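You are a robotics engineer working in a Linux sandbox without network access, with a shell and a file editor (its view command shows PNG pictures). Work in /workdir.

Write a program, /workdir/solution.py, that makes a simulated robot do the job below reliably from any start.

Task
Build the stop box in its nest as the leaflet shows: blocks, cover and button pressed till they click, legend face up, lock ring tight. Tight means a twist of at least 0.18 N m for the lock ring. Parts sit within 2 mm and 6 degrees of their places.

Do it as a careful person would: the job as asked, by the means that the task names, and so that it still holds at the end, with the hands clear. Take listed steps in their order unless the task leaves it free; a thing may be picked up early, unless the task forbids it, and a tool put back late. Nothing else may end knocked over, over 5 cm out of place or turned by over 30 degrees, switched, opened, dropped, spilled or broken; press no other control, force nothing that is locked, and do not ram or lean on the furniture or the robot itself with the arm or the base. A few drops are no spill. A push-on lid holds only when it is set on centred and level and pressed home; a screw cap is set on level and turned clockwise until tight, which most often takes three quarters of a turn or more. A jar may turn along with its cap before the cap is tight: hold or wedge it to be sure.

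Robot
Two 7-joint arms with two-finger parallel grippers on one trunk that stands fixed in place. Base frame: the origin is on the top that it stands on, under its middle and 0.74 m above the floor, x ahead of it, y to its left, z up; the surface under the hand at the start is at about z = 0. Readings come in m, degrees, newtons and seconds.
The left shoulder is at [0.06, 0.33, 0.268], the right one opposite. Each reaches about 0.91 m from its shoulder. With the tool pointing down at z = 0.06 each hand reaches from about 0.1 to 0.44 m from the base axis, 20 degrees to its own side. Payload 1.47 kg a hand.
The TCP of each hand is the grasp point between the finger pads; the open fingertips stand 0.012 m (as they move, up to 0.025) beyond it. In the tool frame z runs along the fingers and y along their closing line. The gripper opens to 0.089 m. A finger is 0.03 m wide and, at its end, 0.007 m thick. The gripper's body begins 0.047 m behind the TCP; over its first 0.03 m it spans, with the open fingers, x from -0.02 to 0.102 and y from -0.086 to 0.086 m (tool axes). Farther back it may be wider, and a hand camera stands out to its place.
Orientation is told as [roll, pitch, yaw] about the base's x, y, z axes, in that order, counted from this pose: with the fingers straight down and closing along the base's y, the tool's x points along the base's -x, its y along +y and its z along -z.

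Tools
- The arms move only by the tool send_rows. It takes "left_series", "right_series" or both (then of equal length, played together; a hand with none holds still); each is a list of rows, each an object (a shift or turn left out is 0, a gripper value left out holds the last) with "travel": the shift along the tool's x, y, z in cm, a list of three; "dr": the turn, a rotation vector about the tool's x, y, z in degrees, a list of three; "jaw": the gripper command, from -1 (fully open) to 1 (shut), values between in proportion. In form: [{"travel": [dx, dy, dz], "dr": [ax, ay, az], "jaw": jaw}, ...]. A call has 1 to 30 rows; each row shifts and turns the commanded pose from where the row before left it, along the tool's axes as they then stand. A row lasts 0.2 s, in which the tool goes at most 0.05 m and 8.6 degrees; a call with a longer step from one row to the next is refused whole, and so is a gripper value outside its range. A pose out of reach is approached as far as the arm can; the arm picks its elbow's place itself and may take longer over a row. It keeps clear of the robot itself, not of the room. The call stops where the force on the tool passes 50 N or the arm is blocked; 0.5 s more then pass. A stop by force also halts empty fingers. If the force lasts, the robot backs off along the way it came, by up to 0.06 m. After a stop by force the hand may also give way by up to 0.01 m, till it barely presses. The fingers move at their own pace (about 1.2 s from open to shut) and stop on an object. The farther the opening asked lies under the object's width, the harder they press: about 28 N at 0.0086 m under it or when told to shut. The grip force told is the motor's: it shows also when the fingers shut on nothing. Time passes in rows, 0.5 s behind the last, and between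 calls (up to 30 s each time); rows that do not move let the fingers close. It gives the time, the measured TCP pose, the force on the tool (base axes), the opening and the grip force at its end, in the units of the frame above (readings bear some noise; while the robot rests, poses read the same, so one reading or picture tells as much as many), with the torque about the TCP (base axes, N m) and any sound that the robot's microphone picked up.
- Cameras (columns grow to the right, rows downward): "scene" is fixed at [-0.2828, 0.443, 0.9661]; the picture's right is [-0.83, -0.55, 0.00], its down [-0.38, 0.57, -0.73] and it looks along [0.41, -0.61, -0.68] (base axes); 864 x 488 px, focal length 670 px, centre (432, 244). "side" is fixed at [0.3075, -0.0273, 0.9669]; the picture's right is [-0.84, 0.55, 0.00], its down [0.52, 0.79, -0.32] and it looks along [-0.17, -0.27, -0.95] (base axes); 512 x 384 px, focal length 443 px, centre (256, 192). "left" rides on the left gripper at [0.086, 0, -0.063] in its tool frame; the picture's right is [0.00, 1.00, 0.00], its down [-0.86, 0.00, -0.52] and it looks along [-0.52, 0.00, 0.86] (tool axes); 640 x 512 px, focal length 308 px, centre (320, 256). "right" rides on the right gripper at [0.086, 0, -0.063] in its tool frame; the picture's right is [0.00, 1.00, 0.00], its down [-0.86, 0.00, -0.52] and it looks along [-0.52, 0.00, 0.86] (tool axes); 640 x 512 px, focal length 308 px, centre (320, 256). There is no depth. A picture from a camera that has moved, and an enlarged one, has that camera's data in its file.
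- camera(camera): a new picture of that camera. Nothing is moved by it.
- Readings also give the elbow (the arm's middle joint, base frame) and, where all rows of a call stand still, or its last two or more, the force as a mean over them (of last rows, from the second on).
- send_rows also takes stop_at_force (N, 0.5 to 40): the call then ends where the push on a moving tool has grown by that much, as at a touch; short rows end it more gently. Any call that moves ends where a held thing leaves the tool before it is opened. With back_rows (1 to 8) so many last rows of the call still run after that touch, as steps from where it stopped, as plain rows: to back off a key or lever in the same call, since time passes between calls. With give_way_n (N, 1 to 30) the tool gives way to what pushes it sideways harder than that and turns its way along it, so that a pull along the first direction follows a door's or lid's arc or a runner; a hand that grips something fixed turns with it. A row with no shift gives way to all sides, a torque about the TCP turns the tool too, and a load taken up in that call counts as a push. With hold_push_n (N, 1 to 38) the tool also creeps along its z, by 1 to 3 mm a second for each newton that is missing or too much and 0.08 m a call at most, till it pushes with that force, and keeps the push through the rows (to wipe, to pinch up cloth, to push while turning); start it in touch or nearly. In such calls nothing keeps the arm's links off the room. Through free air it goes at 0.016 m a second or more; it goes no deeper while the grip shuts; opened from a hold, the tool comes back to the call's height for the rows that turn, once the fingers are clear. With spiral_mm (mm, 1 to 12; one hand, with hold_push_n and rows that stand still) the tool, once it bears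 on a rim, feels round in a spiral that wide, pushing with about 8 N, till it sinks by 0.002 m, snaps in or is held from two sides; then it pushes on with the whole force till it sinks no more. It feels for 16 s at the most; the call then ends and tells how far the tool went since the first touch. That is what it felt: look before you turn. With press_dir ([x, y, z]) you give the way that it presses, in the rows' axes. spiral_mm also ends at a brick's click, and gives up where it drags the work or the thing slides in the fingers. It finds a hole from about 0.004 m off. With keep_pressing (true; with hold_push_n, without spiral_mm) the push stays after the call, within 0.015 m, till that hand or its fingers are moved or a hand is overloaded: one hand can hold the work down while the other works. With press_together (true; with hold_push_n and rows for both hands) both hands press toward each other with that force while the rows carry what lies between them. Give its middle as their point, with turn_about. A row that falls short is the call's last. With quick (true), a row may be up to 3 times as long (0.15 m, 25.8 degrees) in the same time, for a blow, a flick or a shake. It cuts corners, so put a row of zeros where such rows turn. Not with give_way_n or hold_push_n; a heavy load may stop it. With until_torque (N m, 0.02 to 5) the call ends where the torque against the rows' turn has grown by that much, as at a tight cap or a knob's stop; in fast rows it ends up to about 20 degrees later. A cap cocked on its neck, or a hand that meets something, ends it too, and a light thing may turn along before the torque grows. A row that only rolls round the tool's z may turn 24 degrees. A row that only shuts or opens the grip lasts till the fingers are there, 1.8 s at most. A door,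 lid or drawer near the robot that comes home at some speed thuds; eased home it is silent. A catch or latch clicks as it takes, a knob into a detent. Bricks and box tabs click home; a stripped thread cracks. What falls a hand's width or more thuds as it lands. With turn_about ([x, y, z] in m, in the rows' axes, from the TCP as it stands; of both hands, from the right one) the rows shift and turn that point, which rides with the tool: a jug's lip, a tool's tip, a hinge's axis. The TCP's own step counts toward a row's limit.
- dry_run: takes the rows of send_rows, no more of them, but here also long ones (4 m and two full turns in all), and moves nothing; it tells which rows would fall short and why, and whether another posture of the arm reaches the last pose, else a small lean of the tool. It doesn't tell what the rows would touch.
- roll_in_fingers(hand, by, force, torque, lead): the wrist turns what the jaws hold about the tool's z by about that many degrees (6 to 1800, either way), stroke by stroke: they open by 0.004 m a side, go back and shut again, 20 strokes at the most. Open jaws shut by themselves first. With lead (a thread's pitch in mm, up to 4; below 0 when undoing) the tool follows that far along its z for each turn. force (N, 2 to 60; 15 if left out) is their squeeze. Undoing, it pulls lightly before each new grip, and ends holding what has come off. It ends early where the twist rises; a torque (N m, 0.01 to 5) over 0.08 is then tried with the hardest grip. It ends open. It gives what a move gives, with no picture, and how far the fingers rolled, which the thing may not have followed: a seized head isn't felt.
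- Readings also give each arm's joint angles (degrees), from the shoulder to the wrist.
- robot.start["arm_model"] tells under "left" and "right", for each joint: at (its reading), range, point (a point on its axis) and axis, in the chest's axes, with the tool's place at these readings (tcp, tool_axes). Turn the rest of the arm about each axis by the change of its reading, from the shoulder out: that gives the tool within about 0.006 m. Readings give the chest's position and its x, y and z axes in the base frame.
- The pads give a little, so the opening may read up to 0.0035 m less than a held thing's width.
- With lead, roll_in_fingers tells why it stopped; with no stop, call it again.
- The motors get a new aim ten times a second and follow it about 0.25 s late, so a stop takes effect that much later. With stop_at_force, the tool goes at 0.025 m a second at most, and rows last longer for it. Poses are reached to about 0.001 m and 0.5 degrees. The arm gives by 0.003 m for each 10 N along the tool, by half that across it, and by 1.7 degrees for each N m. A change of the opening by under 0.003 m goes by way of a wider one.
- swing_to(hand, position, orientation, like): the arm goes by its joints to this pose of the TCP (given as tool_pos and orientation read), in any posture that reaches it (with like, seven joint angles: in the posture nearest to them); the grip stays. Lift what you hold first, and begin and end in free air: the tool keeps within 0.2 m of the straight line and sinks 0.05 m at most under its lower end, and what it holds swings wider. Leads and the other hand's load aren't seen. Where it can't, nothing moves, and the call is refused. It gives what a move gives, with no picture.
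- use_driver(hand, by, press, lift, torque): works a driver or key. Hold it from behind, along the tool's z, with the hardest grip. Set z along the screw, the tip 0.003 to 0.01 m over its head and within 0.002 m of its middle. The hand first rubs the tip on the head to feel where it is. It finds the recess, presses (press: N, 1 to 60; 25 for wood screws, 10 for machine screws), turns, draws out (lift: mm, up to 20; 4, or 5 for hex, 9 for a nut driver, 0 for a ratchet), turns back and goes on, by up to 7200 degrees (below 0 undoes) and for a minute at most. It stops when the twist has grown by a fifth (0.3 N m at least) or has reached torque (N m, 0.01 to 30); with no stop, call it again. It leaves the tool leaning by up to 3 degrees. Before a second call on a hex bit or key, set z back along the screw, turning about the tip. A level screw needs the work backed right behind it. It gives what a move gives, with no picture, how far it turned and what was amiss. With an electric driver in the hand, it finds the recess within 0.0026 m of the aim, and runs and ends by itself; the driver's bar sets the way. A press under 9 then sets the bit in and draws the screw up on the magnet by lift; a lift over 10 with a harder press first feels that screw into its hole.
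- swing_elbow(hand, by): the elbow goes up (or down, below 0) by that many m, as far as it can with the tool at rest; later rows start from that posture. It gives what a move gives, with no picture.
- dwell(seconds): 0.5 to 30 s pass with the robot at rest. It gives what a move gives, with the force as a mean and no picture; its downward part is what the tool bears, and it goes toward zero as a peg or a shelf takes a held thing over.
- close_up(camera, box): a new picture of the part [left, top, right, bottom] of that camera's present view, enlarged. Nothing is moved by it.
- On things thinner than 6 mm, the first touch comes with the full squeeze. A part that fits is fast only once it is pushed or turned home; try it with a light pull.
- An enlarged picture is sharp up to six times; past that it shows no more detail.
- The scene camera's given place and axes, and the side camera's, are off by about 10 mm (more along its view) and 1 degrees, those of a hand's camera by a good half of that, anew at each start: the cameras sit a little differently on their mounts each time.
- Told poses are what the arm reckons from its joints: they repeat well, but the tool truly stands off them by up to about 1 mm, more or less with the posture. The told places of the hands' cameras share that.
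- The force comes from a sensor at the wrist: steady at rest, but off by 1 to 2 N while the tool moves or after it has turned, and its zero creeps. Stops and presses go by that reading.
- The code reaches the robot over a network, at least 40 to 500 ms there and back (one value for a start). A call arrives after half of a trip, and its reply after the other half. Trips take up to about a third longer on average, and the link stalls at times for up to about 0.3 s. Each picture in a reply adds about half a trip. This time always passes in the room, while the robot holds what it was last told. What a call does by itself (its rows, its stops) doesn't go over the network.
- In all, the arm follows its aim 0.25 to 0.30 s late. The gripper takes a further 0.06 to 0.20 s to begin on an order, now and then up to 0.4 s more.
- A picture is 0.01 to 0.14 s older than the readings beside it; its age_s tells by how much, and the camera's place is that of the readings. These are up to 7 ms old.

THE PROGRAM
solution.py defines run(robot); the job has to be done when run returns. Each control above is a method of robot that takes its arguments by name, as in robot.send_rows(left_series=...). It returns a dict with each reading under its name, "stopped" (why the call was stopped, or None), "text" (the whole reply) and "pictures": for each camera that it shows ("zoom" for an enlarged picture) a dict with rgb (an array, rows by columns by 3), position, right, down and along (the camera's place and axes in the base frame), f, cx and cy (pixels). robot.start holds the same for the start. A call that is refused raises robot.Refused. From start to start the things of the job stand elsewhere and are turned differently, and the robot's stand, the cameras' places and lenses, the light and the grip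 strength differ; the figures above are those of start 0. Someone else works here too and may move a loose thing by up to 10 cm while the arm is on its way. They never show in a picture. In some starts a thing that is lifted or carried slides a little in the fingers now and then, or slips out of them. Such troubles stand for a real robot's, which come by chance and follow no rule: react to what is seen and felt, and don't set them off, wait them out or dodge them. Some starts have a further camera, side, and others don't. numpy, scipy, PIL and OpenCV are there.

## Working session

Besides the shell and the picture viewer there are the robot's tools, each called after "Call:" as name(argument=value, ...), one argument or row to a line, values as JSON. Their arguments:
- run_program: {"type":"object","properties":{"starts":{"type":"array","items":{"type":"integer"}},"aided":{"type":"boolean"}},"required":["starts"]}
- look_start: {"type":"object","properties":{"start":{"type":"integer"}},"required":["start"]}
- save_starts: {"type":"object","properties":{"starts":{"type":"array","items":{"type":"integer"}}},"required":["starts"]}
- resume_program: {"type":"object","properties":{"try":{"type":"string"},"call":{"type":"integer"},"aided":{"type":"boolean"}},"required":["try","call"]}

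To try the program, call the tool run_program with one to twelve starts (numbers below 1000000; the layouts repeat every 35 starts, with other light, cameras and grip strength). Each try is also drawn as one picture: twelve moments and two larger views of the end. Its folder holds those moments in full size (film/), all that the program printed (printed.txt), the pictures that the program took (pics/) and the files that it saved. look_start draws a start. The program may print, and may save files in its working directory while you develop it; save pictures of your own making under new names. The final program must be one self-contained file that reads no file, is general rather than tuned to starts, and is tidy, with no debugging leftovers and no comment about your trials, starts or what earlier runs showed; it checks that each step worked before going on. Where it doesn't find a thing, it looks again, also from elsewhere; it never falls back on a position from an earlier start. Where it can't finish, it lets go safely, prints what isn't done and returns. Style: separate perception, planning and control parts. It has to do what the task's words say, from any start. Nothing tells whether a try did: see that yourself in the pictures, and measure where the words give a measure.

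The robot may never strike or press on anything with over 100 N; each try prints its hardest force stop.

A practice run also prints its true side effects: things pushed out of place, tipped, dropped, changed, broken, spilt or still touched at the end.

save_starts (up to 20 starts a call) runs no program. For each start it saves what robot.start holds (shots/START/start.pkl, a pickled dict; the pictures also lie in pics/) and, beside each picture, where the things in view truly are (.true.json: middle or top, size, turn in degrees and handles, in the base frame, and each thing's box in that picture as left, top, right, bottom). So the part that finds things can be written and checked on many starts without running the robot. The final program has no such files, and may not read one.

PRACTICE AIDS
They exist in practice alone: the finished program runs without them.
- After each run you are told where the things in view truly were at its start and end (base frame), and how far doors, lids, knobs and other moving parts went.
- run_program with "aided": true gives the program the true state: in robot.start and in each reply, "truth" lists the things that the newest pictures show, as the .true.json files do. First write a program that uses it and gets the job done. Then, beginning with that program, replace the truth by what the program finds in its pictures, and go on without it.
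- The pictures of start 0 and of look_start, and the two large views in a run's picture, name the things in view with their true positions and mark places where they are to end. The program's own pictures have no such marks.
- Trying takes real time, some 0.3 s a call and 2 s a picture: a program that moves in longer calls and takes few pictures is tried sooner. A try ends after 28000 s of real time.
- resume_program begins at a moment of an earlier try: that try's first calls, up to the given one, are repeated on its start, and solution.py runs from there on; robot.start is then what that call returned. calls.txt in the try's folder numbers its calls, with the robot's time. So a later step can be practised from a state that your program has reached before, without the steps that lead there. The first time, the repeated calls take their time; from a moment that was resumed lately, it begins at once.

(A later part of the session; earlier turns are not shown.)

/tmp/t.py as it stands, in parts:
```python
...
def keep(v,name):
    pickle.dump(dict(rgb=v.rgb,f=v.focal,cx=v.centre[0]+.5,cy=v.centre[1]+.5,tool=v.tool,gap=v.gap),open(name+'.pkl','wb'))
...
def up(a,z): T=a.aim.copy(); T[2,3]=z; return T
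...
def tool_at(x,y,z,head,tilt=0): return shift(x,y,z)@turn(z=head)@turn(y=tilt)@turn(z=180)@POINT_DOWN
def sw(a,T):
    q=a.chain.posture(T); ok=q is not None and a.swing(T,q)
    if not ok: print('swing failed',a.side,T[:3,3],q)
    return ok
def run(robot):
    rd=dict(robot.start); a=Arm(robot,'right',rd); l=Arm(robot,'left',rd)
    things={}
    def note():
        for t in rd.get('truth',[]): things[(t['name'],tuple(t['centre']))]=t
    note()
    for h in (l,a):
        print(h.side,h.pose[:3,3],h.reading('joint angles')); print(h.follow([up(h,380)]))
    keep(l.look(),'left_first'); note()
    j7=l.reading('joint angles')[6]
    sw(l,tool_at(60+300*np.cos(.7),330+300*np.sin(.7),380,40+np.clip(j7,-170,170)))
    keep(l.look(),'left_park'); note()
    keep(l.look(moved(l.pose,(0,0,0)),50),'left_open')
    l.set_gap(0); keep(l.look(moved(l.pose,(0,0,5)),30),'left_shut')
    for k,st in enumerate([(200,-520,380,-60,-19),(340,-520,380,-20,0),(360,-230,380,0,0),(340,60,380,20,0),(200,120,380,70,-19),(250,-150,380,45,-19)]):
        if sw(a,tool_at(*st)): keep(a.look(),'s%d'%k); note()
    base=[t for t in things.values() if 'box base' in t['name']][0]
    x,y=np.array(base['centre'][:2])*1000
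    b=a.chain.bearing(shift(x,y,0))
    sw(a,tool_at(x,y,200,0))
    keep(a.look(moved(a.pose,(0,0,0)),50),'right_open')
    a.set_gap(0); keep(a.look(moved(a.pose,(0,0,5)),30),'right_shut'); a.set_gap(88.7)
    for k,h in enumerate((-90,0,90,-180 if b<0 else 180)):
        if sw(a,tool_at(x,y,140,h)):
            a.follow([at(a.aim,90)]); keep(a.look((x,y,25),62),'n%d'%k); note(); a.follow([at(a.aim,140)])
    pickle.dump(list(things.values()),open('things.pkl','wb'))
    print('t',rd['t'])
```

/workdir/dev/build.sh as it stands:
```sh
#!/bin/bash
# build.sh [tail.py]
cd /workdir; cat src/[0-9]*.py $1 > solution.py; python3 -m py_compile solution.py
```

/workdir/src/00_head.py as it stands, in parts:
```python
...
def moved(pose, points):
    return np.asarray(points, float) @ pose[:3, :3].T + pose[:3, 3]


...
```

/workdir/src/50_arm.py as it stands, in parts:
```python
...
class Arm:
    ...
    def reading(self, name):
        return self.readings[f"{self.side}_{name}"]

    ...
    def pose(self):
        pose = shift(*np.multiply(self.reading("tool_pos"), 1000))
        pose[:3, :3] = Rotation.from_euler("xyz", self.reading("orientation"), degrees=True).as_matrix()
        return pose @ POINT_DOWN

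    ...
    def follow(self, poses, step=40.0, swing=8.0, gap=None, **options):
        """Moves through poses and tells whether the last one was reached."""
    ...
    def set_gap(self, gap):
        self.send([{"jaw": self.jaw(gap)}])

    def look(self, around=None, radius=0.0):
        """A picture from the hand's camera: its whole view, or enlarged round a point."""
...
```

View /workdir/tmp/o.png

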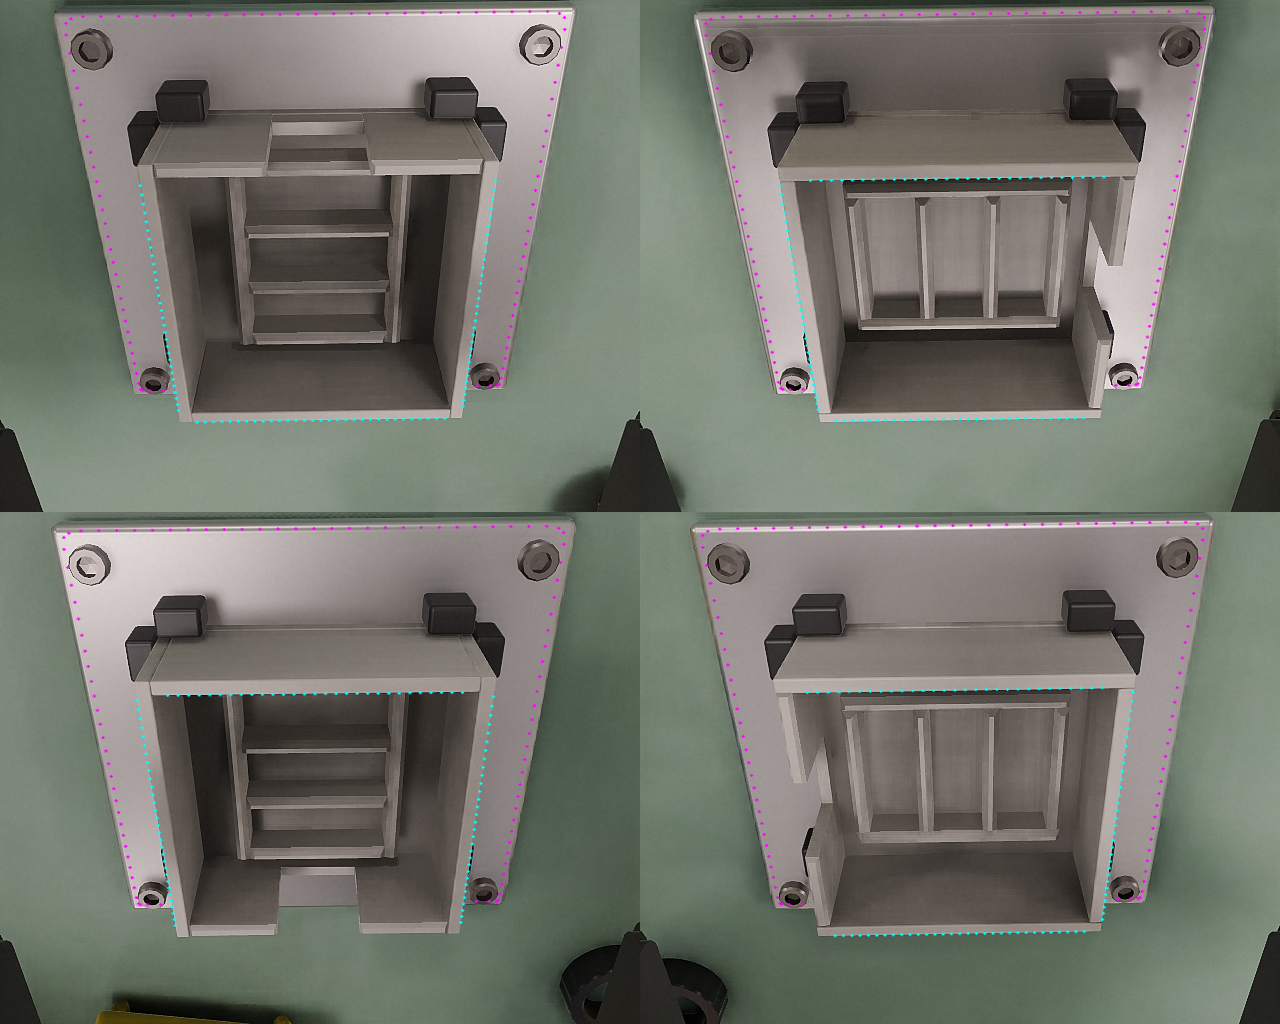

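```bash
cd /workdir/dev && python3 - <<'EOF'
s=open('e11.py').read()
s=s.replace("(200,-520,380,-60,-19),","(300,-400,380,-10,-12),")
s=s.replace("""    sw(a,tool_at(x,y,200,0))
""","""    sw(a,tool_at(x,y,200,-90)); keep(a.look((x,y,25),62),'n4')
    a.set_gap(44); keep(a.look(moved(a.pose,(0,0,5)),35),'right_mid'); a.set_gap(88.7)
""")
s=s.replace("print(h.side,h.pose[:3,3],h.reading('joint angles')); print(h.follow([up(h,380)]))","h.follow([up(h,380)])").replace("    print('t',rd['t'])\n","")
open('e11.py','w').write(s)
EOF
cat exp_common.py e11.py > /tmp/t.py; ./build.sh /tmp/t.py
```

```text
(no output)
```

Call:
run_program(
  starts=[1,2,3,4,5,6,7,8,9,10,11,12],
  aided=true,
)

```text
start 1: the program ran to its end; ended at 49 s after 41 calls; force stops 0; side effects: none; picture: runs/022_start1/film.png
truly, at the start (base frame, m): cable gland middle [0.394, -0.199, 0.01], turned 141.0 degrees; legend plate middle [0.358, -0.06, 0.018], turned -90.0 degrees; stop box cover middle [0.512, -0.597, 0.031], turned 149.0 degrees; lock ring middle [0.379, -0.465, 0.005], turned 45.0 degrees; mushroom button middle [0.315, -0.474, 0.014], turned -68.0 degrees; red contact block middle [0.16, 0.024, 0.022], turned 80.0 degrees; green contact block middle [0.203, -0.336, 0.022], turned -154.0 degrees; red contact block middle [0.288, -0.219, 0.022], turned 52.0 degrees; stop box base middle [0.333, -0.365, 0.021], turned -90.0 degrees; leaflet middle [0.562, -0.284, 0.133], turned -80.0 degrees; worn brake disc middle [0.283, 0.09, 0.008], turned -80.0 degrees; joint cover middle [0.323, 0.225, 0.083], turned -90.0 degrees; safety goggles middle [0.518, -0.88, 0.257], turned -80.0 degrees
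truly, at the end (base frame, m): cable gland middle [0.394, -0.199, 0.01], turned 141.0 degrees; legend plate middle [0.358, -0.06, 0.018], turned -90.0 degrees; stop box cover middle [0.512, -0.597, 0.031], turned 149.0 degrees; lock ring middle [0.379, -0.465, 0.005], turned 45.0 degrees; mushroom button middle [0.315, -0.474, 0.014], turned -68.0 degrees; red contact block middle [0.16, 0.024, 0.022], turned 80.0 degrees; green contact block middle [0.203, -0.336, 0.022], turned -154.0 degrees; red contact block middle [0.288, -0.219, 0.022], turned 52.0 degrees; stop box base middle [0.333, -0.365, 0.021], turned -90.0 degrees; leaflet middle [0.562, -0.284, 0.133], turned -80.0 degrees; joint cover middle [0.323, 0.225, 0.083], turned -90.0 degrees
swing failed right [ 333. -365.  140.] None

start 2: the program ran to its end; ended at 53 s after 41 calls; force stops 0; side effects: none; picture: runs/022_start2/film.png
truly, at the start (base frame, m): cable gland middle [0.334, -0.232, 0.01], turned 176.0 degrees; legend plate middle [0.358, -0.06, 0.018], turned -90.0 degrees; stop box cover middle [0.197, -0.491, 0.031], turned 127.0 degrees; lock ring middle [0.301, -0.574, 0.005], turned -81.0 degrees; mushroom button middle [0.489, -0.424, 0.014], turned -3.0 degrees; red contact block middle [0.473, -0.076, 0.022], turned 5.0 degrees; green contact block middle [0.322, -0.166, 0.022], turned 168.0 degrees; red contact block middle [0.461, -0.244, 0.022], turned -67.0 degrees; stop box base middle [0.333, -0.365, 0.021], turned -90.0 degrees; worn brake disc middle [0.283, 0.09, 0.008], turned -80.0 degrees; joint cover middle [0.323, 0.225, 0.083], turned -90.0 degrees; safety goggles middle [0.518, -0.88, 0.257], turned -80.0 degrees; leaflet middle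 [0.629, -0.338, 0.133], turned -88.0 degrees
truly, at the end (base frame, m): cable gland middle [0.334, -0.232, 0.01], turned 176.0 degrees; legend plate middle [0.358, -0.06, 0.018], turned -90.0 degrees; stop box cover middle [0.197, -0.491, 0.031], turned 127.0 degrees; lock ring middle [0.301, -0.574, 0.005], turned -81.0 degrees; mushroom button middle [0.489, -0.424, 0.014], turned -3.0 degrees; red contact block middle [0.473, -0.076, 0.022], turned 5.0 degrees; green contact block middle [0.322, -0.166, 0.022], turned 168.0 degrees; red contact block middle [0.461, -0.244, 0.022], turned -67.0 degrees; stop box base middle [0.333, -0.365, 0.021], turned -90.0 degrees; leaflet middle [0.629, -0.338, 0.133], turned -88.0 degrees; joint cover middle [0.323, 0.225, 0.083], turned -90.0 degrees
swing failed right [ 333. -365.  140.] None

start 3: the program ran to its end; ended at 54 s after 45 calls; force stops 0; side effects: none; picture: runs/022_start3/film.png
truly, at the start (base frame, m): cable gland middle [0.406, 0.225, 0.01], turned -121.0 degrees; legend plate middle [0.308, 0.19, 0.018], turned -90.0 degrees; stop box cover middle [0.288, -0.302, 0.031], turned -66.0 degrees; lock ring middle [0.315, -0.003, 0.005], turned -58.0 degrees; mushroom button middle [0.154, -0.127, 0.014], turned 129.0 degrees; red contact block middle [0.416, -0.138, 0.022], turned -142.0 degrees; green contact block middle [0.19, 0.045, 0.022], turned 174.0 degrees; red contact block middle [0.252, 0.154, 0.022], turned -20.0 degrees; leaflet middle [0.559, -0.116, 0.133], turned -91.0 degrees; stop box base middle [0.283, -0.115, 0.021], turned -90.0 degrees; safety goggles middle [0.468, -0.63, 0.257], turned -80.0 degrees; worn brake disc middle [0.233, 0.34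, 0.008], turned -80.0 degrees; joint cover middle [0.273, 0.475, 0.083], turned -90.0 degrees
truly, at the end (base frame, m): cable gland middle [0.406, 0.225, 0.01], turned -121.0 degrees; legend plate middle [0.308, 0.19, 0.018], turned -90.0 degrees; stop box cover middle [0.288, -0.302, 0.031], turned -66.0 degrees; lock ring middle [0.315, -0.003, 0.005], turned -58.0 degrees; mushroom button middle [0.154, -0.127, 0.014], turned 129.0 degrees; red contact block middle [0.416, -0.138, 0.022], turned -142.0 degrees; green contact block middle [0.19, 0.045, 0.022], turned 174.0 degrees; red contact block middle [0.252, 0.154, 0.022], turned -20.0 degrees; stop box base middle [0.283, -0.115, 0.021], turned -90.0 degrees; leaflet middle [0.559, -0.116, 0.133], turned -91.0 degrees; joint cover middle [0.273, 0.475, 0.083], turned -90.0 degrees; leaflet middle [0.572, 0.545, 0.133], turned -90.0 degrees; worn brake disc middle [0.233, 0.34, 0.008], turned -80.0 degrees
truly, parts that move: top tool cabinet drawer slides from 0 (shut) to 375 (open) mm: 0 at the start, 0 to 0 on the way, 0 at the end; second tool cabinet drawer slides from 0 (shut) to 375 (open) mm: 0 at the start, 0 to 0 on the way, 0 at the end

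start 4: the program ran to its end; ended at 47 s after 41 calls; force stops 0; side effects: none; picture: runs/022_start4/film.png
truly, at the start (base frame, m): cable gland middle [0.466, -0.318, 0.01], turned -82.0 degrees; legend plate middle [0.358, -0.06, 0.018], turned -90.0 degrees; stop box cover middle [0.37, -0.502, 0.031], turned 132.0 degrees; lock ring middle [0.33, -0.254, 0.005], turned 11.0 degrees; mushroom button middle [0.267, -0.263, 0.014], turned -57.0 degrees; red contact block middle [0.212, -0.321, 0.022], turned -15.0 degrees; green contact block middle [0.418, -0.182, 0.022], turned -152.0 degrees; red contact block middle [0.224, -0.199, 0.022], turned 113.0 degrees; leaflet middle [0.619, -0.276, 0.133], turned -94.0 degrees; worn brake disc middle [0.283, 0.09, 0.008], turned -80.0 degrees; stop box base middle [0.333, -0.365, 0.021], turned -90.0 degrees; leaflet middle [0.622, 0.295, 0.133], turned -90.0 degrees
truly, at the end (base frame, m): cable gland middle [0.466, -0.318, 0.01], turned -82.0 degrees; legend plate middle [0.358, -0.06, 0.018], turned -90.0 degrees; stop box cover middle [0.37, -0.502, 0.031], turned 132.0 degrees; lock ring middle [0.33, -0.254, 0.005], turned 11.0 degrees; mushroom button middle [0.267, -0.263, 0.014], turned -57.0 degrees; red contact block middle [0.212, -0.321, 0.022], turned -15.0 degrees; green contact block middle [0.418, -0.182, 0.022], turned -152.0 degrees; red contact block middle [0.224, -0.199, 0.022], turned 113.0 degrees; stop box base middle [0.333, -0.365, 0.021], turned -90.0 degrees; leaflet middle [0.619, -0.276, 0.133], turned -94.0 degrees; joint cover middle [0.323, 0.225, 0.083], turned -90.0 degrees
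swing failed right [ 333. -365.  140.] None

start 5: the program ran to its end; ended at 63 s after 45 calls; force stops 0; side effects: none; picture: runs/022_start5/film.png
truly, at the start (base frame, m): cable gland middle [0.149, -0.158, 0.01], turned 84.0 degrees; legend plate middle [0.258, -0.06, 0.018], turned -90.0 degrees; stop box cover middle [0.287, -0.208, 0.031], turned 162.0 degrees; lock ring middle [0.362, -0.427, 0.005], turned -18.0 degrees; mushroom button middle [0.194, -0.246, 0.014], turned 24.0 degrees; red contact block middle [0.261, -0.485, 0.022], turned 172.0 degrees; green contact block middle [0.23, 0.016, 0.022], turned -24.0 degrees; red contact block middle [0.324, -0.117, 0.022], turned 179.0 degrees; leaflet middle [0.529, -0.33, 0.133], turned -91.0 degrees; stop box base middle [0.233, -0.365, 0.021], turned -90.0 degrees; worn brake disc middle [0.183, 0.09, 0.008], turned -80.0 degrees; leaflet middle [0.522, 0.295, 0.133], turned -90.0 degrees
truly, at the end (base frame, m): cable gland middle [0.149, -0.158, 0.01], turned 84.0 degrees; legend plate middle [0.258, -0.06, 0.018], turned -90.0 degrees; stop box cover middle [0.287, -0.208, 0.031], turned 162.0 degrees; lock ring middle [0.362, -0.427, 0.005], turned -18.0 degrees; mushroom button middle [0.194, -0.246, 0.014], turned 24.0 degrees; red contact block middle [0.261, -0.485, 0.022], turned 172.0 degrees; green contact block middle [0.23, 0.016, 0.022], turned -24.0 degrees; red contact block middle [0.324, -0.117, 0.022], turned 179.0 degrees; stop box base middle [0.233, -0.365, 0.021], turned -90.0 degrees; leaflet middle [0.529, -0.33, 0.133], turned -91.0 degrees; joint cover middle [0.223, 0.225, 0.083], turned -90.0 degrees; leaflet middle [0.522, 0.295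, 0.133], turned -90.0 degrees

start 6: the program ran to its end; ended at 55 s after 41 calls; force stops 0; side effects: none; picture: runs/022_start6/film.png
truly, at the start (base frame, m): cable gland middle [0.3, -0.476, 0.01], turned -141.0 degrees; legend plate middle [0.358, -0.06, 0.018], turned -90.0 degrees; stop box cover middle [0.416, -0.531, 0.031], turned 177.0 degrees; lock ring middle [0.443, -0.367, 0.005], turned 49.0 degrees; mushroom button middle [0.203, -0.612, 0.014], turned 114.0 degrees; red contact block middle [0.413, -0.2, 0.022], turned 102.0 degrees; green contact block middle [0.187, -0.25, 0.022], turned 130.0 degrees; red contact block middle [0.255, -0.28, 0.022], turned -97.0 degrees; worn brake disc middle [0.283, 0.09, 0.008], turned -80.0 degrees; joint cover middle [0.323, 0.225, 0.083], turned -90.0 degrees; top tool cabinet drawer middle [0.416, -1.03, 0.123], slid to 0.0 (shut 0.0, open 0.375); leaflet middle [0.625, -0.328, 0.133], turned -91.0 degrees; stop box base middle [0.333, -0.365, 0.021], turned -90.0 degrees
truly, at the end (base frame, m): cable gland middle [0.3, -0.476, 0.01], turned -141.0 degrees; legend plate middle [0.358, -0.06, 0.018], turned -90.0 degrees; stop box cover middle [0.416, -0.531, 0.031], turned 177.0 degrees; lock ring middle [0.443, -0.367, 0.005], turned 49.0 degrees; mushroom button middle [0.203, -0.612, 0.014], turned 114.0 degrees; red contact block middle [0.413, -0.2, 0.022], turned 102.0 degrees; green contact block middle [0.187, -0.25, 0.022], turned 130.0 degrees; red contact block middle [0.255, -0.28, 0.022], turned -97.0 degrees; stop box base middle [0.333, -0.365, 0.021], turned -90.0 degrees; leaflet middle [0.625, -0.328, 0.133], turned -91.0 degrees; joint cover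 middle [0.323, 0.225, 0.083], turned -90.0 degrees
truly, parts that move: top tool cabinet drawer slides from 0 (shut) to 375 (open) mm: 0 at the start, 0 to 0 on the way, 0 at the end
swing failed right [ 333. -365.  140.] None

start 7: the program ran to its end; ended at 46 s after 41 calls; force stops 0; side effects: none; picture: runs/022_start7/film.png
truly, at the start (base frame, m): cable gland middle [0.342, -0.201, 0.01], turned -56.0 degrees; legend plate middle [0.358, -0.06, 0.018], turned -90.0 degrees; stop box cover middle [0.382, -0.562, 0.031], turned 6.0 degrees; lock ring middle [0.414, -0.201, 0.005], turned 173.0 degrees; mushroom button middle [0.231, -0.373, 0.014], turned -145.0 degrees; red contact block middle [0.136, -0.143, 0.022], turned 18.0 degrees; green contact block middle [0.435, -0.306, 0.022], turned -14.0 degrees; red contact block middle [0.325, -0.274, 0.022], turned -52.0 degrees; stop box base middle [0.333, -0.365, 0.021], turned -90.0 degrees; joint cover middle [0.323, 0.225, 0.083], turned -90.0 degrees; leaflet middle [0.628, -0.337, 0.133], turned -89.0 degrees; worn brake disc middle [0.283, 0.09, 0.008], turned -80.0 degrees; safety goggles middle [0.518, -0.88, 0.257], turned -80.0 degrees; leaflet middle [0.622, 0.295, 0.133], turned -90.0 degrees
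truly, at the end (base frame, m): cable gland middle [0.342, -0.201, 0.01], turned -56.0 degrees; legend plate middle [0.358, -0.06, 0.018], turned -90.0 degrees; stop box cover middle [0.382, -0.562, 0.031], turned 6.0 degrees; lock ring middle [0.414, -0.201, 0.005], turned 173.0 degrees; mushroom button middle [0.231, -0.373, 0.014], turned -145.0 degrees; red contact block middle [0.136, -0.143, 0.022], turned 18.0 degrees; green contact block middle [0.435, -0.306, 0.022], turned -14.0 degrees; red contact block middle [0.325, -0.274, 0.022], turned -52.0 degrees; stop box base middle [0.333, -0.365, 0.021], turned -90.0 degrees; leaflet middle [0.628, -0.337, 0.133], turned -89.0 degrees
swing failed right [ 333. -365.  140.] None

start 8: the program ran to its end; ended at 52 s after 41 calls; force stops 0; side effects: none; picture: runs/022_start8/film.png
truly, at the start (base frame, m): cable gland middle [0.197, -0.444, 0.01], turned -163.0 degrees; legend plate middle [0.358, -0.06, 0.018], turned -90.0 degrees; stop box cover middle [0.293, -0.553, 0.031], turned 98.0 degrees; lock ring middle [0.491, -0.159, 0.005], turned 77.0 degrees; mushroom button middle [0.399, -0.472, 0.014], turned 45.0 degrees; red contact block middle [0.199, -0.244, 0.022], turned 113.0 degrees; green contact block middle [0.27, -0.212, 0.022], turned 106.0 degrees; red contact block middle [0.465, -0.237, 0.022], turned -68.0 degrees; worn brake disc middle [0.283, 0.09, 0.008], turned -80.0 degrees; safety goggles middle [0.518, -0.88, 0.257], turned -80.0 degrees; joint cover middle [0.323, 0.225, 0.083], turned -90.0 degrees; stop box base middle [0.333, -0.365, 0.021], turned -90.0 degrees; leaflet middle [0.634, -0.4, 0.133], turned -90.0 degrees
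truly, at the end (base frame, m): cable gland middle [0.197, -0.444, 0.01], turned -163.0 degrees; legend plate middle [0.358, -0.06, 0.018], turned -90.0 degrees; stop box cover middle [0.293, -0.553, 0.031], turned 98.0 degrees; lock ring middle [0.491, -0.159, 0.005], turned 77.0 degrees; mushroom button middle [0.399, -0.472, 0.014], turned 45.0 degrees; red contact block middle [0.199, -0.244, 0.022], turned 113.0 degrees; green contact block middle [0.27, -0.212, 0.022], turned 106.0 degrees; red contact block middle [0.465, -0.237, 0.022], turned -68.0 degrees; stop box base middle [0.333, -0.365, 0.021], turned -90.0 degrees; leaflet middle [0.634, -0.4, 0.133], turned -90.0 degrees; joint cover middle [0.323, 0.225, 0.083], turned -90.0 degrees
swing failed right [ 333. -365.  140.] None

start 9: the program ran to its end; ended at 56 s after 41 calls; force stops 0; side effects: none; picture: runs/022_start9/film.png
truly, at the start (base frame, m): cable gland middle [0.442, -0.08, 0.01], turned 76.0 degrees; legend plate middle [0.358, -0.06, 0.018], turned -90.0 degrees; stop box cover middle [0.45, -0.286, 0.031], turned -155.0 degrees; lock ring middle [0.224, -0.451, 0.005], turned -79.0 degrees; mushroom button middle [0.281, -0.191, 0.014], turned -26.0 degrees; red contact block middle [0.314, -0.292, 0.022], turned 145.0 degrees; green contact block middle [0.438, -0.174, 0.022], turned -172.0 degrees; red contact block middle [0.157, 0.002, 0.022], turned 58.0 degrees; stop box base middle [0.333, -0.365, 0.021], turned -90.0 degrees; leaflet middle [0.626, -0.357, 0.133], turned -87.0 degrees; joint cover middle [0.323, 0.225, 0.083], turned -90.0 degrees; worn brake disc middle [0.283, 0.09, 0.008], turned -80.0 degrees; leaflet middle [0.622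, 0.295, 0.133], turned -90.0 degrees
truly, at the end (base frame, m): cable gland middle [0.442, -0.08, 0.01], turned 76.0 degrees; legend plate middle [0.358, -0.06, 0.018], turned -90.0 degrees; stop box cover middle [0.45, -0.286, 0.031], turned -155.0 degrees; lock ring middle [0.224, -0.451, 0.005], turned -79.0 degrees; mushroom button middle [0.281, -0.191, 0.014], turned -26.0 degrees; red contact block middle [0.314, -0.292, 0.022], turned 145.0 degrees; green contact block middle [0.438, -0.174, 0.022], turned -172.0 degrees; red contact block middle [0.157, 0.002, 0.022], turned 58.0 degrees; stop box base middle [0.333, -0.365, 0.021], turned -90.0 degrees; leaflet middle [0.626, -0.357, 0.133], turned -87.0 degrees; joint cover middle [0.323, 0.225, 0.083], turned -90.0 degrees
swing failed right [ 333. -365.  140.] None

start 10: the program ran to its end; ended at 52 s after 45 calls; force stops 0; side effects: none; picture: runs/022_start10/film.png
truly, at the start (base frame, m): cable gland middle [0.395, -0.113, 0.01], turned -129.0 degrees; legend plate middle [0.308, 0.19, 0.018], turned -90.0 degrees; stop box cover middle [0.289, -0.247, 0.031], turned -128.0 degrees; lock ring middle [0.297, -0.001, 0.005], turned 176.0 degrees; mushroom button middle [0.137, -0.207, 0.014], turned 74.0 degrees; red contact block middle [0.137, -0.096, 0.022], turned -23.0 degrees; green contact block middle [0.416, -0.178, 0.022], turned 110.0 degrees; red contact block middle [0.179, 0.087, 0.022], turned 163.0 degrees; safety goggles middle [0.468, -0.63, 0.257], turned -80.0 degrees; leaflet middle [0.577, -0.056, 0.133], turned -91.0 degrees; stop box base middle [0.283, -0.115, 0.021], turned -90.0 degrees; top tool cabinet drawer middle [0.366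, -0.78, 0.123], slid to 0.0 (shut 0.0, open 0.375); second tool cabinet drawer middle [0.366, -0.78, 0.015], slid to 0.0 (shut 0.0, open 0.375)
truly, at the end (base frame, m): cable gland middle [0.395, -0.113, 0.01], turned -129.0 degrees; legend plate middle [0.308, 0.19, 0.018], turned -90.0 degrees; stop box cover middle [0.289, -0.247, 0.031], turned -128.0 degrees; lock ring middle [0.297, -0.001, 0.005], turned 176.0 degrees; mushroom button middle [0.137, -0.207, 0.014], turned 74.0 degrees; red contact block middle [0.137, -0.096, 0.022], turned -23.0 degrees; green contact block middle [0.416, -0.178, 0.022], turned 110.0 degrees; red contact block middle [0.179, 0.087, 0.022], turned 163.0 degrees; stop box base middle [0.283, -0.115, 0.021], turned -90.0 degrees; joint cover middle [0.273, 0.475, 0.083], turned -90.0 degrees; leaflet middle [0.577, -0.056, 0.133], turned -91.0 degrees; leaflet middle [0.572, 0.545, 0.133], turned -90.0 degrees; worn brake disc middle [0.233, 0.34, 0.008], turned -80.0 degrees
truly, parts that move: top tool cabinet drawer slides from 0 (shut) to 375 (open) mm: 0 at the start, 0 to 0 on the way, 0 at the end; second tool cabinet drawer slides from 0 (shut) to 375 (open) mm: 0 at the start, 0 to 0 on the way, 0 at the end

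start 11: the program ran to its end; ended at 44 s after 41 calls; force stops 0; side effects: none; picture: runs/022_start11/film.png
truly, at the start (base frame, m): cable gland middle [0.278, -0.118, 0.01], turned -114.0 degrees; legend plate middle [0.358, -0.06, 0.018], turned -90.0 degrees; stop box cover middle [0.359, -0.233, 0.031], turned -4.0 degrees; lock ring middle [0.435, -0.208, 0.005], turned 72.0 degrees; mushroom button middle [0.442, -0.31, 0.014], turned 18.0 degrees; red contact block middle [0.236, -0.253, 0.022], turned 140.0 degrees; green contact block middle [0.193, -0.485, 0.022], turned -104.0 degrees; red contact block middle [0.164, -0.34, 0.022], turned 5.0 degrees; joint cover middle [0.323, 0.225, 0.083], turned -90.0 degrees; safety goggles middle [0.518, -0.88, 0.257], turned -80.0 degrees; worn brake disc middle [0.283, 0.09, 0.008], turned -80.0 degrees; stop box base middle [0.333, -0.365, 0.021], turned -90.0 degrees; leaflet middle [0.622, 0.295, 0.133], turned -90.0 degrees; leaflet middle [0.61, -0.322, 0.133], turned -92.0 degrees
truly, at the end (base frame, m): cable gland middle [0.278, -0.118, 0.01], turned -114.0 degrees; legend plate middle [0.358, -0.06, 0.018], turned -90.0 degrees; stop box cover middle [0.359, -0.233, 0.031], turned -4.0 degrees; lock ring middle [0.435, -0.208, 0.005], turned 72.0 degrees; mushroom button middle [0.442, -0.31, 0.014], turned 18.0 degrees; red contact block middle [0.236, -0.253, 0.022], turned 140.0 degrees; green contact block middle [0.193, -0.485, 0.022], turned -104.0 degrees; red contact block middle [0.164, -0.34, 0.022], turned 5.0 degrees; stop box base middle [0.333, -0.365, 0.021], turned -90.0 degrees; leaflet middle [0.61, -0.322, 0.133], turned -92.0 degrees; joint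 cover middle [0.323, 0.225, 0.083], turned -90.0 degrees
swing failed right [ 333. -365.  140.] None

start 12: the program ran to its end; ended at 46 s after 41 calls; force stops 0; side effects: none; picture: runs/022_start12/film.png
truly, at the start (base frame, m): cable gland middle [0.36, -0.203, 0.01], turned -150.0 degrees; legend plate middle [0.358, -0.06, 0.018], turned -90.0 degrees; stop box cover middle [0.234, -0.465, 0.031], turned 171.0 degrees; lock ring middle [0.128, -0.477, 0.005], turned -71.0 degrees; mushroom button middle [0.422, -0.552, 0.014], turned -167.0 degrees; red contact block middle [0.217, -0.388, 0.022], turned -161.0 degrees; green contact block middle [0.457, -0.335, 0.022], turned 81.0 degrees; red contact block middle [0.24, -0.186, 0.022], turned -2.0 degrees; worn brake disc middle [0.283, 0.09, 0.008], turned -80.0 degrees; leaflet middle [0.631, -0.334, 0.133], turned -91.0 degrees; joint cover middle [0.323, 0.225, 0.083], turned -90.0 degrees; stop box base middle [0.333, -0.365, 0.021], turned -90.0 degrees; leaflet middle [0.622, 0.295, 0.133], turned -90.0 degrees; safety goggles middle [0.518, -0.88, 0.257], turned -80.0 degrees
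truly, at the end (base frame, m): cable gland middle [0.36, -0.203, 0.01], turned -150.0 degrees; legend plate middle [0.358, -0.06, 0.018], turned -90.0 degrees; stop box cover middle [0.234, -0.465, 0.031], turned 171.0 degrees; lock ring middle [0.128, -0.477, 0.005], turned -71.0 degrees; mushroom button middle [0.422, -0.552, 0.014], turned -167.0 degrees; red contact block middle [0.217, -0.388, 0.022], turned -161.0 degrees; green contact block middle [0.457, -0.335, 0.022], turned 81.0 degrees; red contact block middle [0.24, -0.186, 0.022], turned -2.0 degrees; stop box base middle [0.333, -0.365, 0.021], turned -90.0 degrees; leaflet middle [0.631, -0.334, 0.133], turned -91.0 degrees; joint cover middle [0.323, 0.225, 0.083], turned -90.0 degrees
swing failed right [ 333. -365.  140.] None
```

Call:
run_program(
  starts=[13,15,16,17,18,19,20,21,22,23],
  aided=true,
)

```text
start 13: the program ran to its end; ended at 44 s after 41 calls; force stops 0; side effects: none; picture: runs/023_start13/film.png
truly, at the start (base frame, m): cable gland middle [0.415, -0.449, 0.01], turned 143.0 degrees; legend plate middle [0.358, -0.06, 0.018], turned -90.0 degrees; stop box cover middle [0.216, -0.34, 0.031], turned 14.0 degrees; lock ring middle [0.322, -0.581, 0.005], turned -43.0 degrees; mushroom button middle [0.194, -0.578, 0.014], turned -103.0 degrees; red contact block middle [0.171, -0.247, 0.022], turned -128.0 degrees; green contact block middle [0.401, -0.164, 0.022], turned 54.0 degrees; red contact block middle [0.369, -0.257, 0.022], turned 50.0 degrees; leaflet middle [0.601, -0.32, 0.133], turned -87.0 degrees; worn brake disc middle [0.283, 0.09, 0.008], turned -80.0 degrees; joint cover middle [0.323, 0.225, 0.083], turned -90.0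 degrees; stop box base middle [0.333, -0.365, 0.021], turned -90.0 degrees; safety goggles middle [0.518, -0.88, 0.257], turned -80.0 degrees
truly, at the end (base frame, m): cable gland middle [0.415, -0.449, 0.01], turned 143.0 degrees; legend plate middle [0.358, -0.06, 0.018], turned -90.0 degrees; stop box cover middle [0.216, -0.34, 0.031], turned 14.0 degrees; lock ring middle [0.322, -0.581, 0.005], turned -43.0 degrees; mushroom button middle [0.194, -0.578, 0.014], turned -103.0 degrees; red contact block middle [0.171, -0.247, 0.022], turned -128.0 degrees; green contact block middle [0.401, -0.164, 0.022], turned 54.0 degrees; red contact block middle [0.369, -0.257, 0.022], turned 50.0 degrees; stop box base middle [0.333, -0.365, 0.021], turned -90.0 degrees; leaflet middle [0.601, -0.32, 0.133], turned -87.0 degrees; joint cover middle [0.323, 0.225, 0.083], turned -90.0 degrees
swing failed right [ 333. -365.  140.] None

start 15: the program ran to its end; ended at 51 s after 45 calls; force stops 0; side effects: none; picture: runs/023_start15/film.png
truly, at the start (base frame, m): cable gland middle [0.309, -0.196, 0.01], turned 89.0 degrees; legend plate middle [0.308, 0.19, 0.018], turned -90.0 degrees; stop box cover middle [0.291, -0.301, 0.031], turned 26.0 degrees; lock ring middle [0.393, -0.151, 0.005], turned -153.0 degrees; mushroom button middle [0.225, 0.033, 0.014], turned -46.0 degrees; red contact block middle [0.204, 0.138, 0.022], turned 72.0 degrees; green contact block middle [0.373, -0.057, 0.022], turned -167.0 degrees; red contact block middle [0.277, 0.271, 0.022], turned -37.0 degrees; safety goggles middle [0.468, -0.63, 0.257], turned -80.0 degrees; leaflet middle [0.567, -0.142, 0.133], turned -92.0 degrees; stop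 box base middle [0.283, -0.115, 0.021], turned -90.0 degrees; top tool cabinet drawer middle [0.366, -0.78, 0.123], slid to 0.0 (shut 0.0, open 0.375)
truly, at the end (base frame, m): cable gland middle [0.309, -0.196, 0.01], turned 89.0 degrees; legend plate middle [0.308, 0.19, 0.018], turned -90.0 degrees; stop box cover middle [0.291, -0.301, 0.031], turned 26.0 degrees; lock ring middle [0.393, -0.151, 0.005], turned -153.0 degrees; mushroom button middle [0.225, 0.033, 0.014], turned -46.0 degrees; red contact block middle [0.204, 0.138, 0.022], turned 72.0 degrees; green contact block middle [0.373, -0.057, 0.022], turned -167.0 degrees; red contact block middle [0.277, 0.271, 0.022], turned -37.0 degrees; stop box base middle [0.283, -0.115, 0.021], turned -90.0 degrees; leaflet middle [0.567, -0.142, 0.133], turned -92.0 degrees; joint cover middle [0.273, 0.475, 0.083], turned -90.0 degrees; leaflet middle [0.572, 0.545, 0.133], turned -90.0 degrees; worn brake disc middle [0.233, 0.34, 0.008], turned -80.0 degrees
truly, parts that move: top tool cabinet drawer slides from 0 (shut) to 375 (open) mm: 0 at the start, 0 to 0 on the way, 0 at the end; second tool cabinet drawer slides from 0 (shut) to 375 (open) mm: 0 at the start, 0 to 0 on the way, 0 at the end

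start 16: the program ran to its end; ended at 53 s after 45 calls; force stops 0; side effects: none; picture: runs/023_start16/film.png
truly, at the start (base frame, m): cable gland middle [0.383, -0.066, 0.01], turned -30.0 degrees; legend plate middle [0.308, 0.19, 0.018], turned -90.0 degrees; stop box cover middle [0.252, -0.291, 0.031], turned 65.0 degrees; lock ring middle [0.341, -0.206, 0.005], turned 45.0 degrees; mushroom button middle [0.062, -0.2, 0.014], turned 73.0 degrees; red contact block middle [0.385, 0.186, 0.022], turned -125.0 degrees; green contact block middle [0.376, -0.12, 0.022], turned -111.0 degrees; red contact block middle [0.235, -0.006, 0.022], turned 37.0 degrees; safety goggles middle [0.468, -0.63, 0.257], turned -80.0 degrees; leaflet middle [0.563, -0.093, 0.133], turned -93.0 degrees; stop box base middle [0.283, -0.115, 0.021], turned -90.0 degrees; top tool cabinet drawer middle [0.366, -0.78, 0.123], slid to 0.0 (shut 0.0, open 0.375)
truly, at the end (base frame, m): cable gland middle [0.383, -0.066, 0.01], turned -30.0 degrees; legend plate middle [0.308, 0.19, 0.018], turned -90.0 degrees; stop box cover middle [0.252, -0.291, 0.031], turned 65.0 degrees; lock ring middle [0.341, -0.206, 0.005], turned 45.0 degrees; mushroom button middle [0.062, -0.2, 0.014], turned 73.0 degrees; red contact block middle [0.385, 0.186, 0.022], turned -125.0 degrees; green contact block middle [0.376, -0.12, 0.022], turned -111.0 degrees; red contact block middle [0.235, -0.006, 0.022], turned 37.0 degrees; stop box base middle [0.283, -0.115, 0.021], turned -90.0 degrees; leaflet middle [0.563, -0.093, 0.133], turned -93.0 degrees; joint cover middle [0.273, 0.475, 0.083], turned -90.0 degrees; leaflet middle [0.572, 0.545, 0.133], turned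 -90.0 degrees
truly, parts that move: top tool cabinet drawer slides from 0 (shut) to 375 (open) mm: 0 at the start, 0 to 0 on the way, 0 at the end; second tool cabinet drawer slides from 0 (shut) to 375 (open) mm: 0 at the start, 0 to 0 on the way, 0 at the end

start 17: the program ran to its end; ended at 49 s after 41 calls; force stops 0; side effects: none; picture: runs/023_start17/film.png
truly, at the start (base frame, m): cable gland middle [0.279, -0.037, 0.01], turned 146.0 degrees; legend plate middle [0.358, -0.06, 0.018], turned -90.0 degrees; stop box cover middle [0.182, -0.293, 0.031], turned -154.0 degrees; lock ring middle [0.339, -0.481, 0.005], turned 67.0 degrees; mushroom button middle [0.251, -0.478, 0.014], turned -111.0 degrees; red contact block middle [0.225, -0.389, 0.022], turned 16.0 degrees; green contact block middle [0.369, -0.243, 0.022], turned -170.0 degrees; red contact block middle [0.45, 0.024, 0.022], turned 156.0 degrees; worn brake disc middle [0.283, 0.09, 0.008], turned -80.0 degrees; joint cover middle [0.323, 0.225, 0.083], turned -90.0 degrees; leaflet middle [0.594, -0.324, 0.133], turned -99.0 degrees; leaflet middle [0.622, 0.295, 0.133], turned -90.0 degrees; stop box base middle [0.333, -0.365, 0.021], turned -90.0 degrees
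truly, at the end (base frame, m): cable gland middle [0.279, -0.037, 0.01], turned 146.0 degrees; legend plate middle [0.358, -0.06, 0.018], turned -90.0 degrees; stop box cover middle [0.182, -0.293, 0.031], turned -154.0 degrees; lock ring middle [0.339, -0.481, 0.005], turned 67.0 degrees; mushroom button middle [0.251, -0.478, 0.014], turned -111.0 degrees; red contact block middle [0.225, -0.389, 0.022], turned 16.0 degrees; green contact block middle [0.369, -0.243, 0.022], turned -170.0 degrees; red contact block middle [0.45, 0.024, 0.022], turned 156.0 degrees; stop box base middle [0.333, -0.365, 0.021], turned -90.0 degrees; leaflet middle [0.594, -0.324, 0.133], turned -99.0 degrees; joint cover middle [0.323, 0.225, 0.083], turned -90.0 degrees
swing failed right [ 333. -365.  140.] None

start 18: the program ran to its end; ended at 47 s after 41 calls; force stops 0; side effects: none; picture: runs/023_start18/film.png
truly, at the start (base frame, m): cable gland middle [0.205, -0.295, 0.01], turned 9.0 degrees; legend plate middle [0.358, -0.06, 0.018], turned -90.0 degrees; stop box cover middle [0.335, -0.228, 0.031], turned -144.0 degrees; lock ring middle [0.206, -0.371, 0.005], turned 134.0 degrees; mushroom button middle [0.463, -0.231, 0.014], turned 23.0 degrees; red contact block middle [0.477, -0.145, 0.022], turned -29.0 degrees; green contact block middle [0.516, 0.023, 0.022], turned 73.0 degrees; red contact block middle [0.197, -0.24, 0.022], turned 22.0 degrees; stop box base middle [0.333, -0.365, 0.021], turned -90.0 degrees; joint cover middle [0.323, 0.225, 0.083], turned -90.0 degrees; leaflet middle [0.623, -0.289, 0.133], turned -90.0 degrees; worn brake disc middle [0.283, 0.09, 0.008], turned -80.0 degrees; leaflet middle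 [0.622, 0.295, 0.133], turned -90.0 degrees
truly, at the end (base frame, m): cable gland middle [0.205, -0.295, 0.01], turned 9.0 degrees; legend plate middle [0.358, -0.06, 0.018], turned -90.0 degrees; stop box cover middle [0.335, -0.228, 0.031], turned -144.0 degrees; lock ring middle [0.206, -0.371, 0.005], turned 134.0 degrees; mushroom button middle [0.463, -0.231, 0.014], turned 23.0 degrees; red contact block middle [0.477, -0.145, 0.022], turned -29.0 degrees; green contact block middle [0.516, 0.023, 0.022], turned 73.0 degrees; red contact block middle [0.197, -0.24, 0.022], turned 22.0 degrees; stop box base middle [0.333, -0.365, 0.021], turned -90.0 degrees; leaflet middle [0.623, -0.289, 0.133], turned -90.0 degrees; joint cover middle [0.323, 0.225, 0.083], turned -90.0 degrees
swing failed right [ 333. -365.  140.] None

start 19: the program ran to its end; ended at 45 s after 41 calls; force stops 0; side effects: none; picture: runs/023_start19/film.png
truly, at the start (base frame, m): cable gland middle [0.362, -0.237, 0.01], turned -28.0 degrees; legend plate middle [0.358, -0.06, 0.018], turned -90.0 degrees; stop box cover middle [0.242, -0.18, 0.031], turned -126.0 degrees; lock ring middle [0.466, -0.446, 0.005], turned -140.0 degrees; mushroom button middle [0.238, -0.627, 0.014], turned -179.0 degrees; red contact block middle [0.433, -0.229, 0.022], turned -151.0 degrees; green contact block middle [0.227, -0.515, 0.022], turned 122.0 degrees; red contact block middle [0.172, -0.37, 0.022], turned -8.0 degrees; leaflet middle [0.628, -0.314, 0.133], turned -92.0 degrees; worn brake disc middle [0.283, 0.09, 0.008], turned -80.0 degrees; joint cover middle [0.323, 0.225, 0.083], turned -90.0 degrees; stop box base middle [0.333, -0.365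, 0.021], turned -90.0 degrees; leaflet middle [0.622, 0.295, 0.133], turned -90.0 degrees
truly, at the end (base frame, m): cable gland middle [0.362, -0.237, 0.01], turned -28.0 degrees; legend plate middle [0.358, -0.06, 0.018], turned -90.0 degrees; stop box cover middle [0.242, -0.18, 0.031], turned -126.0 degrees; lock ring middle [0.466, -0.446, 0.005], turned -140.0 degrees; mushroom button middle [0.238, -0.627, 0.014], turned -179.0 degrees; red contact block middle [0.433, -0.229, 0.022], turned -151.0 degrees; green contact block middle [0.227, -0.515, 0.022], turned 122.0 degrees; red contact block middle [0.172, -0.37, 0.022], turned -8.0 degrees; stop box base middle [0.333, -0.365, 0.021], turned -90.0 degrees; leaflet middle [0.628, -0.314, 0.133], turned -92.0 degrees; joint cover middle [0.323, 0.225, 0.083], turned -90.0 degrees
swing failed right [ 333. -365.  140.] None

start 20: the program ran to its end; ended at 54 s after 41 calls; force stops 0; side effects: none; picture: runs/023_start20/film.png
truly, at the start (base frame, m): cable gland middle [0.174, -0.375, 0.01], turned -138.0 degrees; legend plate middle [0.358, -0.06, 0.018], turned -90.0 degrees; stop box cover middle [0.292, -0.483, 0.031], turned -103.0 degrees; lock ring middle [0.325, -0.227, 0.005], turned -4.0 degrees; mushroom button middle [0.453, -0.465, 0.014], turned 139.0 degrees; red contact block middle [0.233, -0.324, 0.022], turned 83.0 degrees; green contact block middle [0.202, -0.228, 0.022], turned -171.0 degrees; red contact block middle [0.433, -0.251, 0.022], turned 74.0 degrees; joint cover middle [0.323, 0.225, 0.083], turned -90.0 degrees; leaflet middle [0.598, -0.373, 0.133], turned -89.0 degrees; stop box base middle [0.333, -0.365, 0.021], turned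 -90.0 degrees; safety goggles middle [0.518, -0.88, 0.257], turned -80.0 degrees; leaflet middle [0.622, 0.295, 0.133], turned -90.0 degrees
truly, at the end (base frame, m): cable gland middle [0.174, -0.375, 0.01], turned -138.0 degrees; legend plate middle [0.358, -0.06, 0.018], turned -90.0 degrees; stop box cover middle [0.292, -0.483, 0.031], turned -103.0 degrees; lock ring middle [0.325, -0.227, 0.005], turned -4.0 degrees; mushroom button middle [0.453, -0.465, 0.014], turned 139.0 degrees; red contact block middle [0.233, -0.324, 0.022], turned 83.0 degrees; green contact block middle [0.202, -0.228, 0.022], turned -171.0 degrees; red contact block middle [0.433, -0.251, 0.022], turned 74.0 degrees; stop box base middle [0.333, -0.365, 0.021], turned -90.0 degrees; leaflet middle [0.598, -0.373, 0.133], turned -89.0 degrees
swing failed right [ 333. -365.  140.] None

start 21: the program ran to its end; ended at 60 s after 41 calls; force stops 0; side effects: none; picture: runs/023_start21/film.png
truly, at the start (base frame, m): cable gland middle [0.366, -0.209, 0.01], turned -144.0 degrees; legend plate middle [0.358, -0.06, 0.018], turned -90.0 degrees; stop box cover middle [0.281, -0.231, 0.031], turned 18.0 degrees; lock ring middle [0.414, -0.472, 0.005], turned 12.0 degrees; mushroom button middle [0.23, -0.54, 0.014], turned 77.0 degrees; red contact block middle [0.21, -0.404, 0.022], turned 30.0 degrees; green contact block middle [0.128, -0.063, 0.022], turned 173.0 degrees; red contact block middle [0.296, -0.086, 0.022], turned -33.0 degrees; leaflet middle [0.611, -0.235, 0.133], turned -92.0 degrees; stop box base middle [0.333, -0.365, 0.021], turned -90.0 degrees; joint cover middle [0.323, 0.225, 0.083], turned -90.0 degrees; leaflet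 middle [0.622, 0.295, 0.133], turned -90.0 degrees; worn brake disc middle [0.283, 0.09, 0.008], turned -80.0 degrees; safety goggles middle [0.518, -0.88, 0.257], turned -80.0 degrees
truly, at the end (base frame, m): cable gland middle [0.366, -0.209, 0.01], turned -144.0 degrees; legend plate middle [0.358, -0.06, 0.018], turned -90.0 degrees; stop box cover middle [0.281, -0.231, 0.031], turned 18.0 degrees; lock ring middle [0.414, -0.472, 0.005], turned 12.0 degrees; mushroom button middle [0.23, -0.54, 0.014], turned 77.0 degrees; red contact block middle [0.21, -0.404, 0.022], turned 30.0 degrees; green contact block middle [0.128, -0.063, 0.022], turned 173.0 degrees; red contact block middle [0.296, -0.086, 0.022], turned -33.0 degrees; stop box base middle [0.333, -0.365, 0.021], turned -90.0 degrees; leaflet middle [0.611, -0.235, 0.133], turned -92.0 degrees; joint cover middle [0.323, 0.225, 0.083], turned -90.0 degrees
swing failed right [ 333. -365.  140.] None

start 22: the program ran to its end; ended at 54 s after 41 calls; force stops 0; side effects: none; picture: runs/023_start22/film.png
truly, at the start (base frame, m): cable gland middle [0.226, -0.388, 0.01], turned -85.0 degrees; legend plate middle [0.358, -0.06, 0.018], turned -90.0 degrees; stop box cover middle [0.364, -0.585, 0.031], turned 20.0 degrees; lock ring middle [0.412, -0.376, 0.005], turned 127.0 degrees; mushroom button middle [0.38, -0.483, 0.014], turned -59.0 degrees; red contact block middle [0.169, -0.454, 0.022], turned -170.0 degrees; green contact block middle [0.337, -0.184, 0.022], turned -103.0 degrees; red contact block middle [0.245, -0.251, 0.022], turned 170.0 degrees; joint cover middle [0.323, 0.225, 0.083], turned -90.0 degrees; leaflet middle [0.589,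 -0.261, 0.133], turned -88.0 degrees; worn brake disc middle [0.283, 0.09, 0.008], turned -80.0 degrees; leaflet middle [0.622, 0.295, 0.133], turned -90.0 degrees; safety goggles middle [0.518, -0.88, 0.257], turned -80.0 degrees
truly, at the end (base frame, m): cable gland middle [0.226, -0.388, 0.01], turned -85.0 degrees; legend plate middle [0.358, -0.06, 0.018], turned -90.0 degrees; stop box cover middle [0.364, -0.585, 0.031], turned 20.0 degrees; lock ring middle [0.412, -0.376, 0.005], turned 127.0 degrees; mushroom button middle [0.38, -0.483, 0.014], turned -59.0 degrees; red contact block middle [0.169, -0.454, 0.022], turned -170.0 degrees; green contact block middle [0.337, -0.184, 0.022], turned -103.0 degrees; red contact block middle [0.245, -0.251, 0.022], turned 170.0 degrees; stop box base middle [0.333, -0.365, 0.021], turned -90.0 degrees; leaflet middle [0.589, -0.261, 0.133], turned -88.0 degrees; joint cover middle [0.323, 0.225, 0.083], turned -90.0 degrees
swing failed right [ 333. -365.  140.] None

start 23: the program ran to its end; ended at 54 s after 41 calls; force stops 0; side effects: none; picture: runs/023_start23/film.png
truly, at the start (base frame, m): cable gland middle [0.452, -0.072, 0.01], turned -66.0 degrees; legend plate middle [0.358, -0.06, 0.018], turned -90.0 degrees; stop box cover middle [0.2, -0.164, 0.031], turned 109.0 degrees; lock ring middle [0.239, -0.477, 0.005], turned 179.0 degrees; mushroom button middle [0.365, -0.246, 0.014], turned 75.0 degrees; red contact block middle [0.381, -0.468, 0.022], turned -107.0 degrees; green contact block middle [0.294, -0.23, 0.022], turned 162.0 degrees; red contact block middle [0.108, -0.019, 0.022], turned -9.0 degrees; leaflet middle [0.538, -0.37, 0.133], turned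 -94.0 degrees; stop box base middle [0.333, -0.365, 0.021], turned -90.0 degrees; worn brake disc middle [0.283, 0.09, 0.008], turned -80.0 degrees; joint cover middle [0.323, 0.225, 0.083], turned -90.0 degrees; safety goggles middle [0.518, -0.88, 0.257], turned -80.0 degrees
truly, at the end (base frame, m): cable gland middle [0.452, -0.072, 0.01], turned -66.0 degrees; legend plate middle [0.358, -0.06, 0.018], turned -90.0 degrees; stop box cover middle [0.2, -0.164, 0.031], turned 109.0 degrees; lock ring middle [0.239, -0.477, 0.005], turned 179.0 degrees; mushroom button middle [0.365, -0.246, 0.014], turned 75.0 degrees; red contact block middle [0.381, -0.468, 0.022], turned -107.0 degrees; green contact block middle [0.294, -0.23, 0.022], turned 162.0 degrees; red contact block middle [0.108, -0.019, 0.022], turned -9.0 degrees; stop box base middle [0.333, -0.365, 0.021], turned -90.0 degrees; leaflet middle [0.538, -0.37, 0.133], turned -94.0 degrees; joint cover middle [0.323, 0.225, 0.083], turned -90.0 degrees
swing failed right [ 333. -365.  140.] None
```

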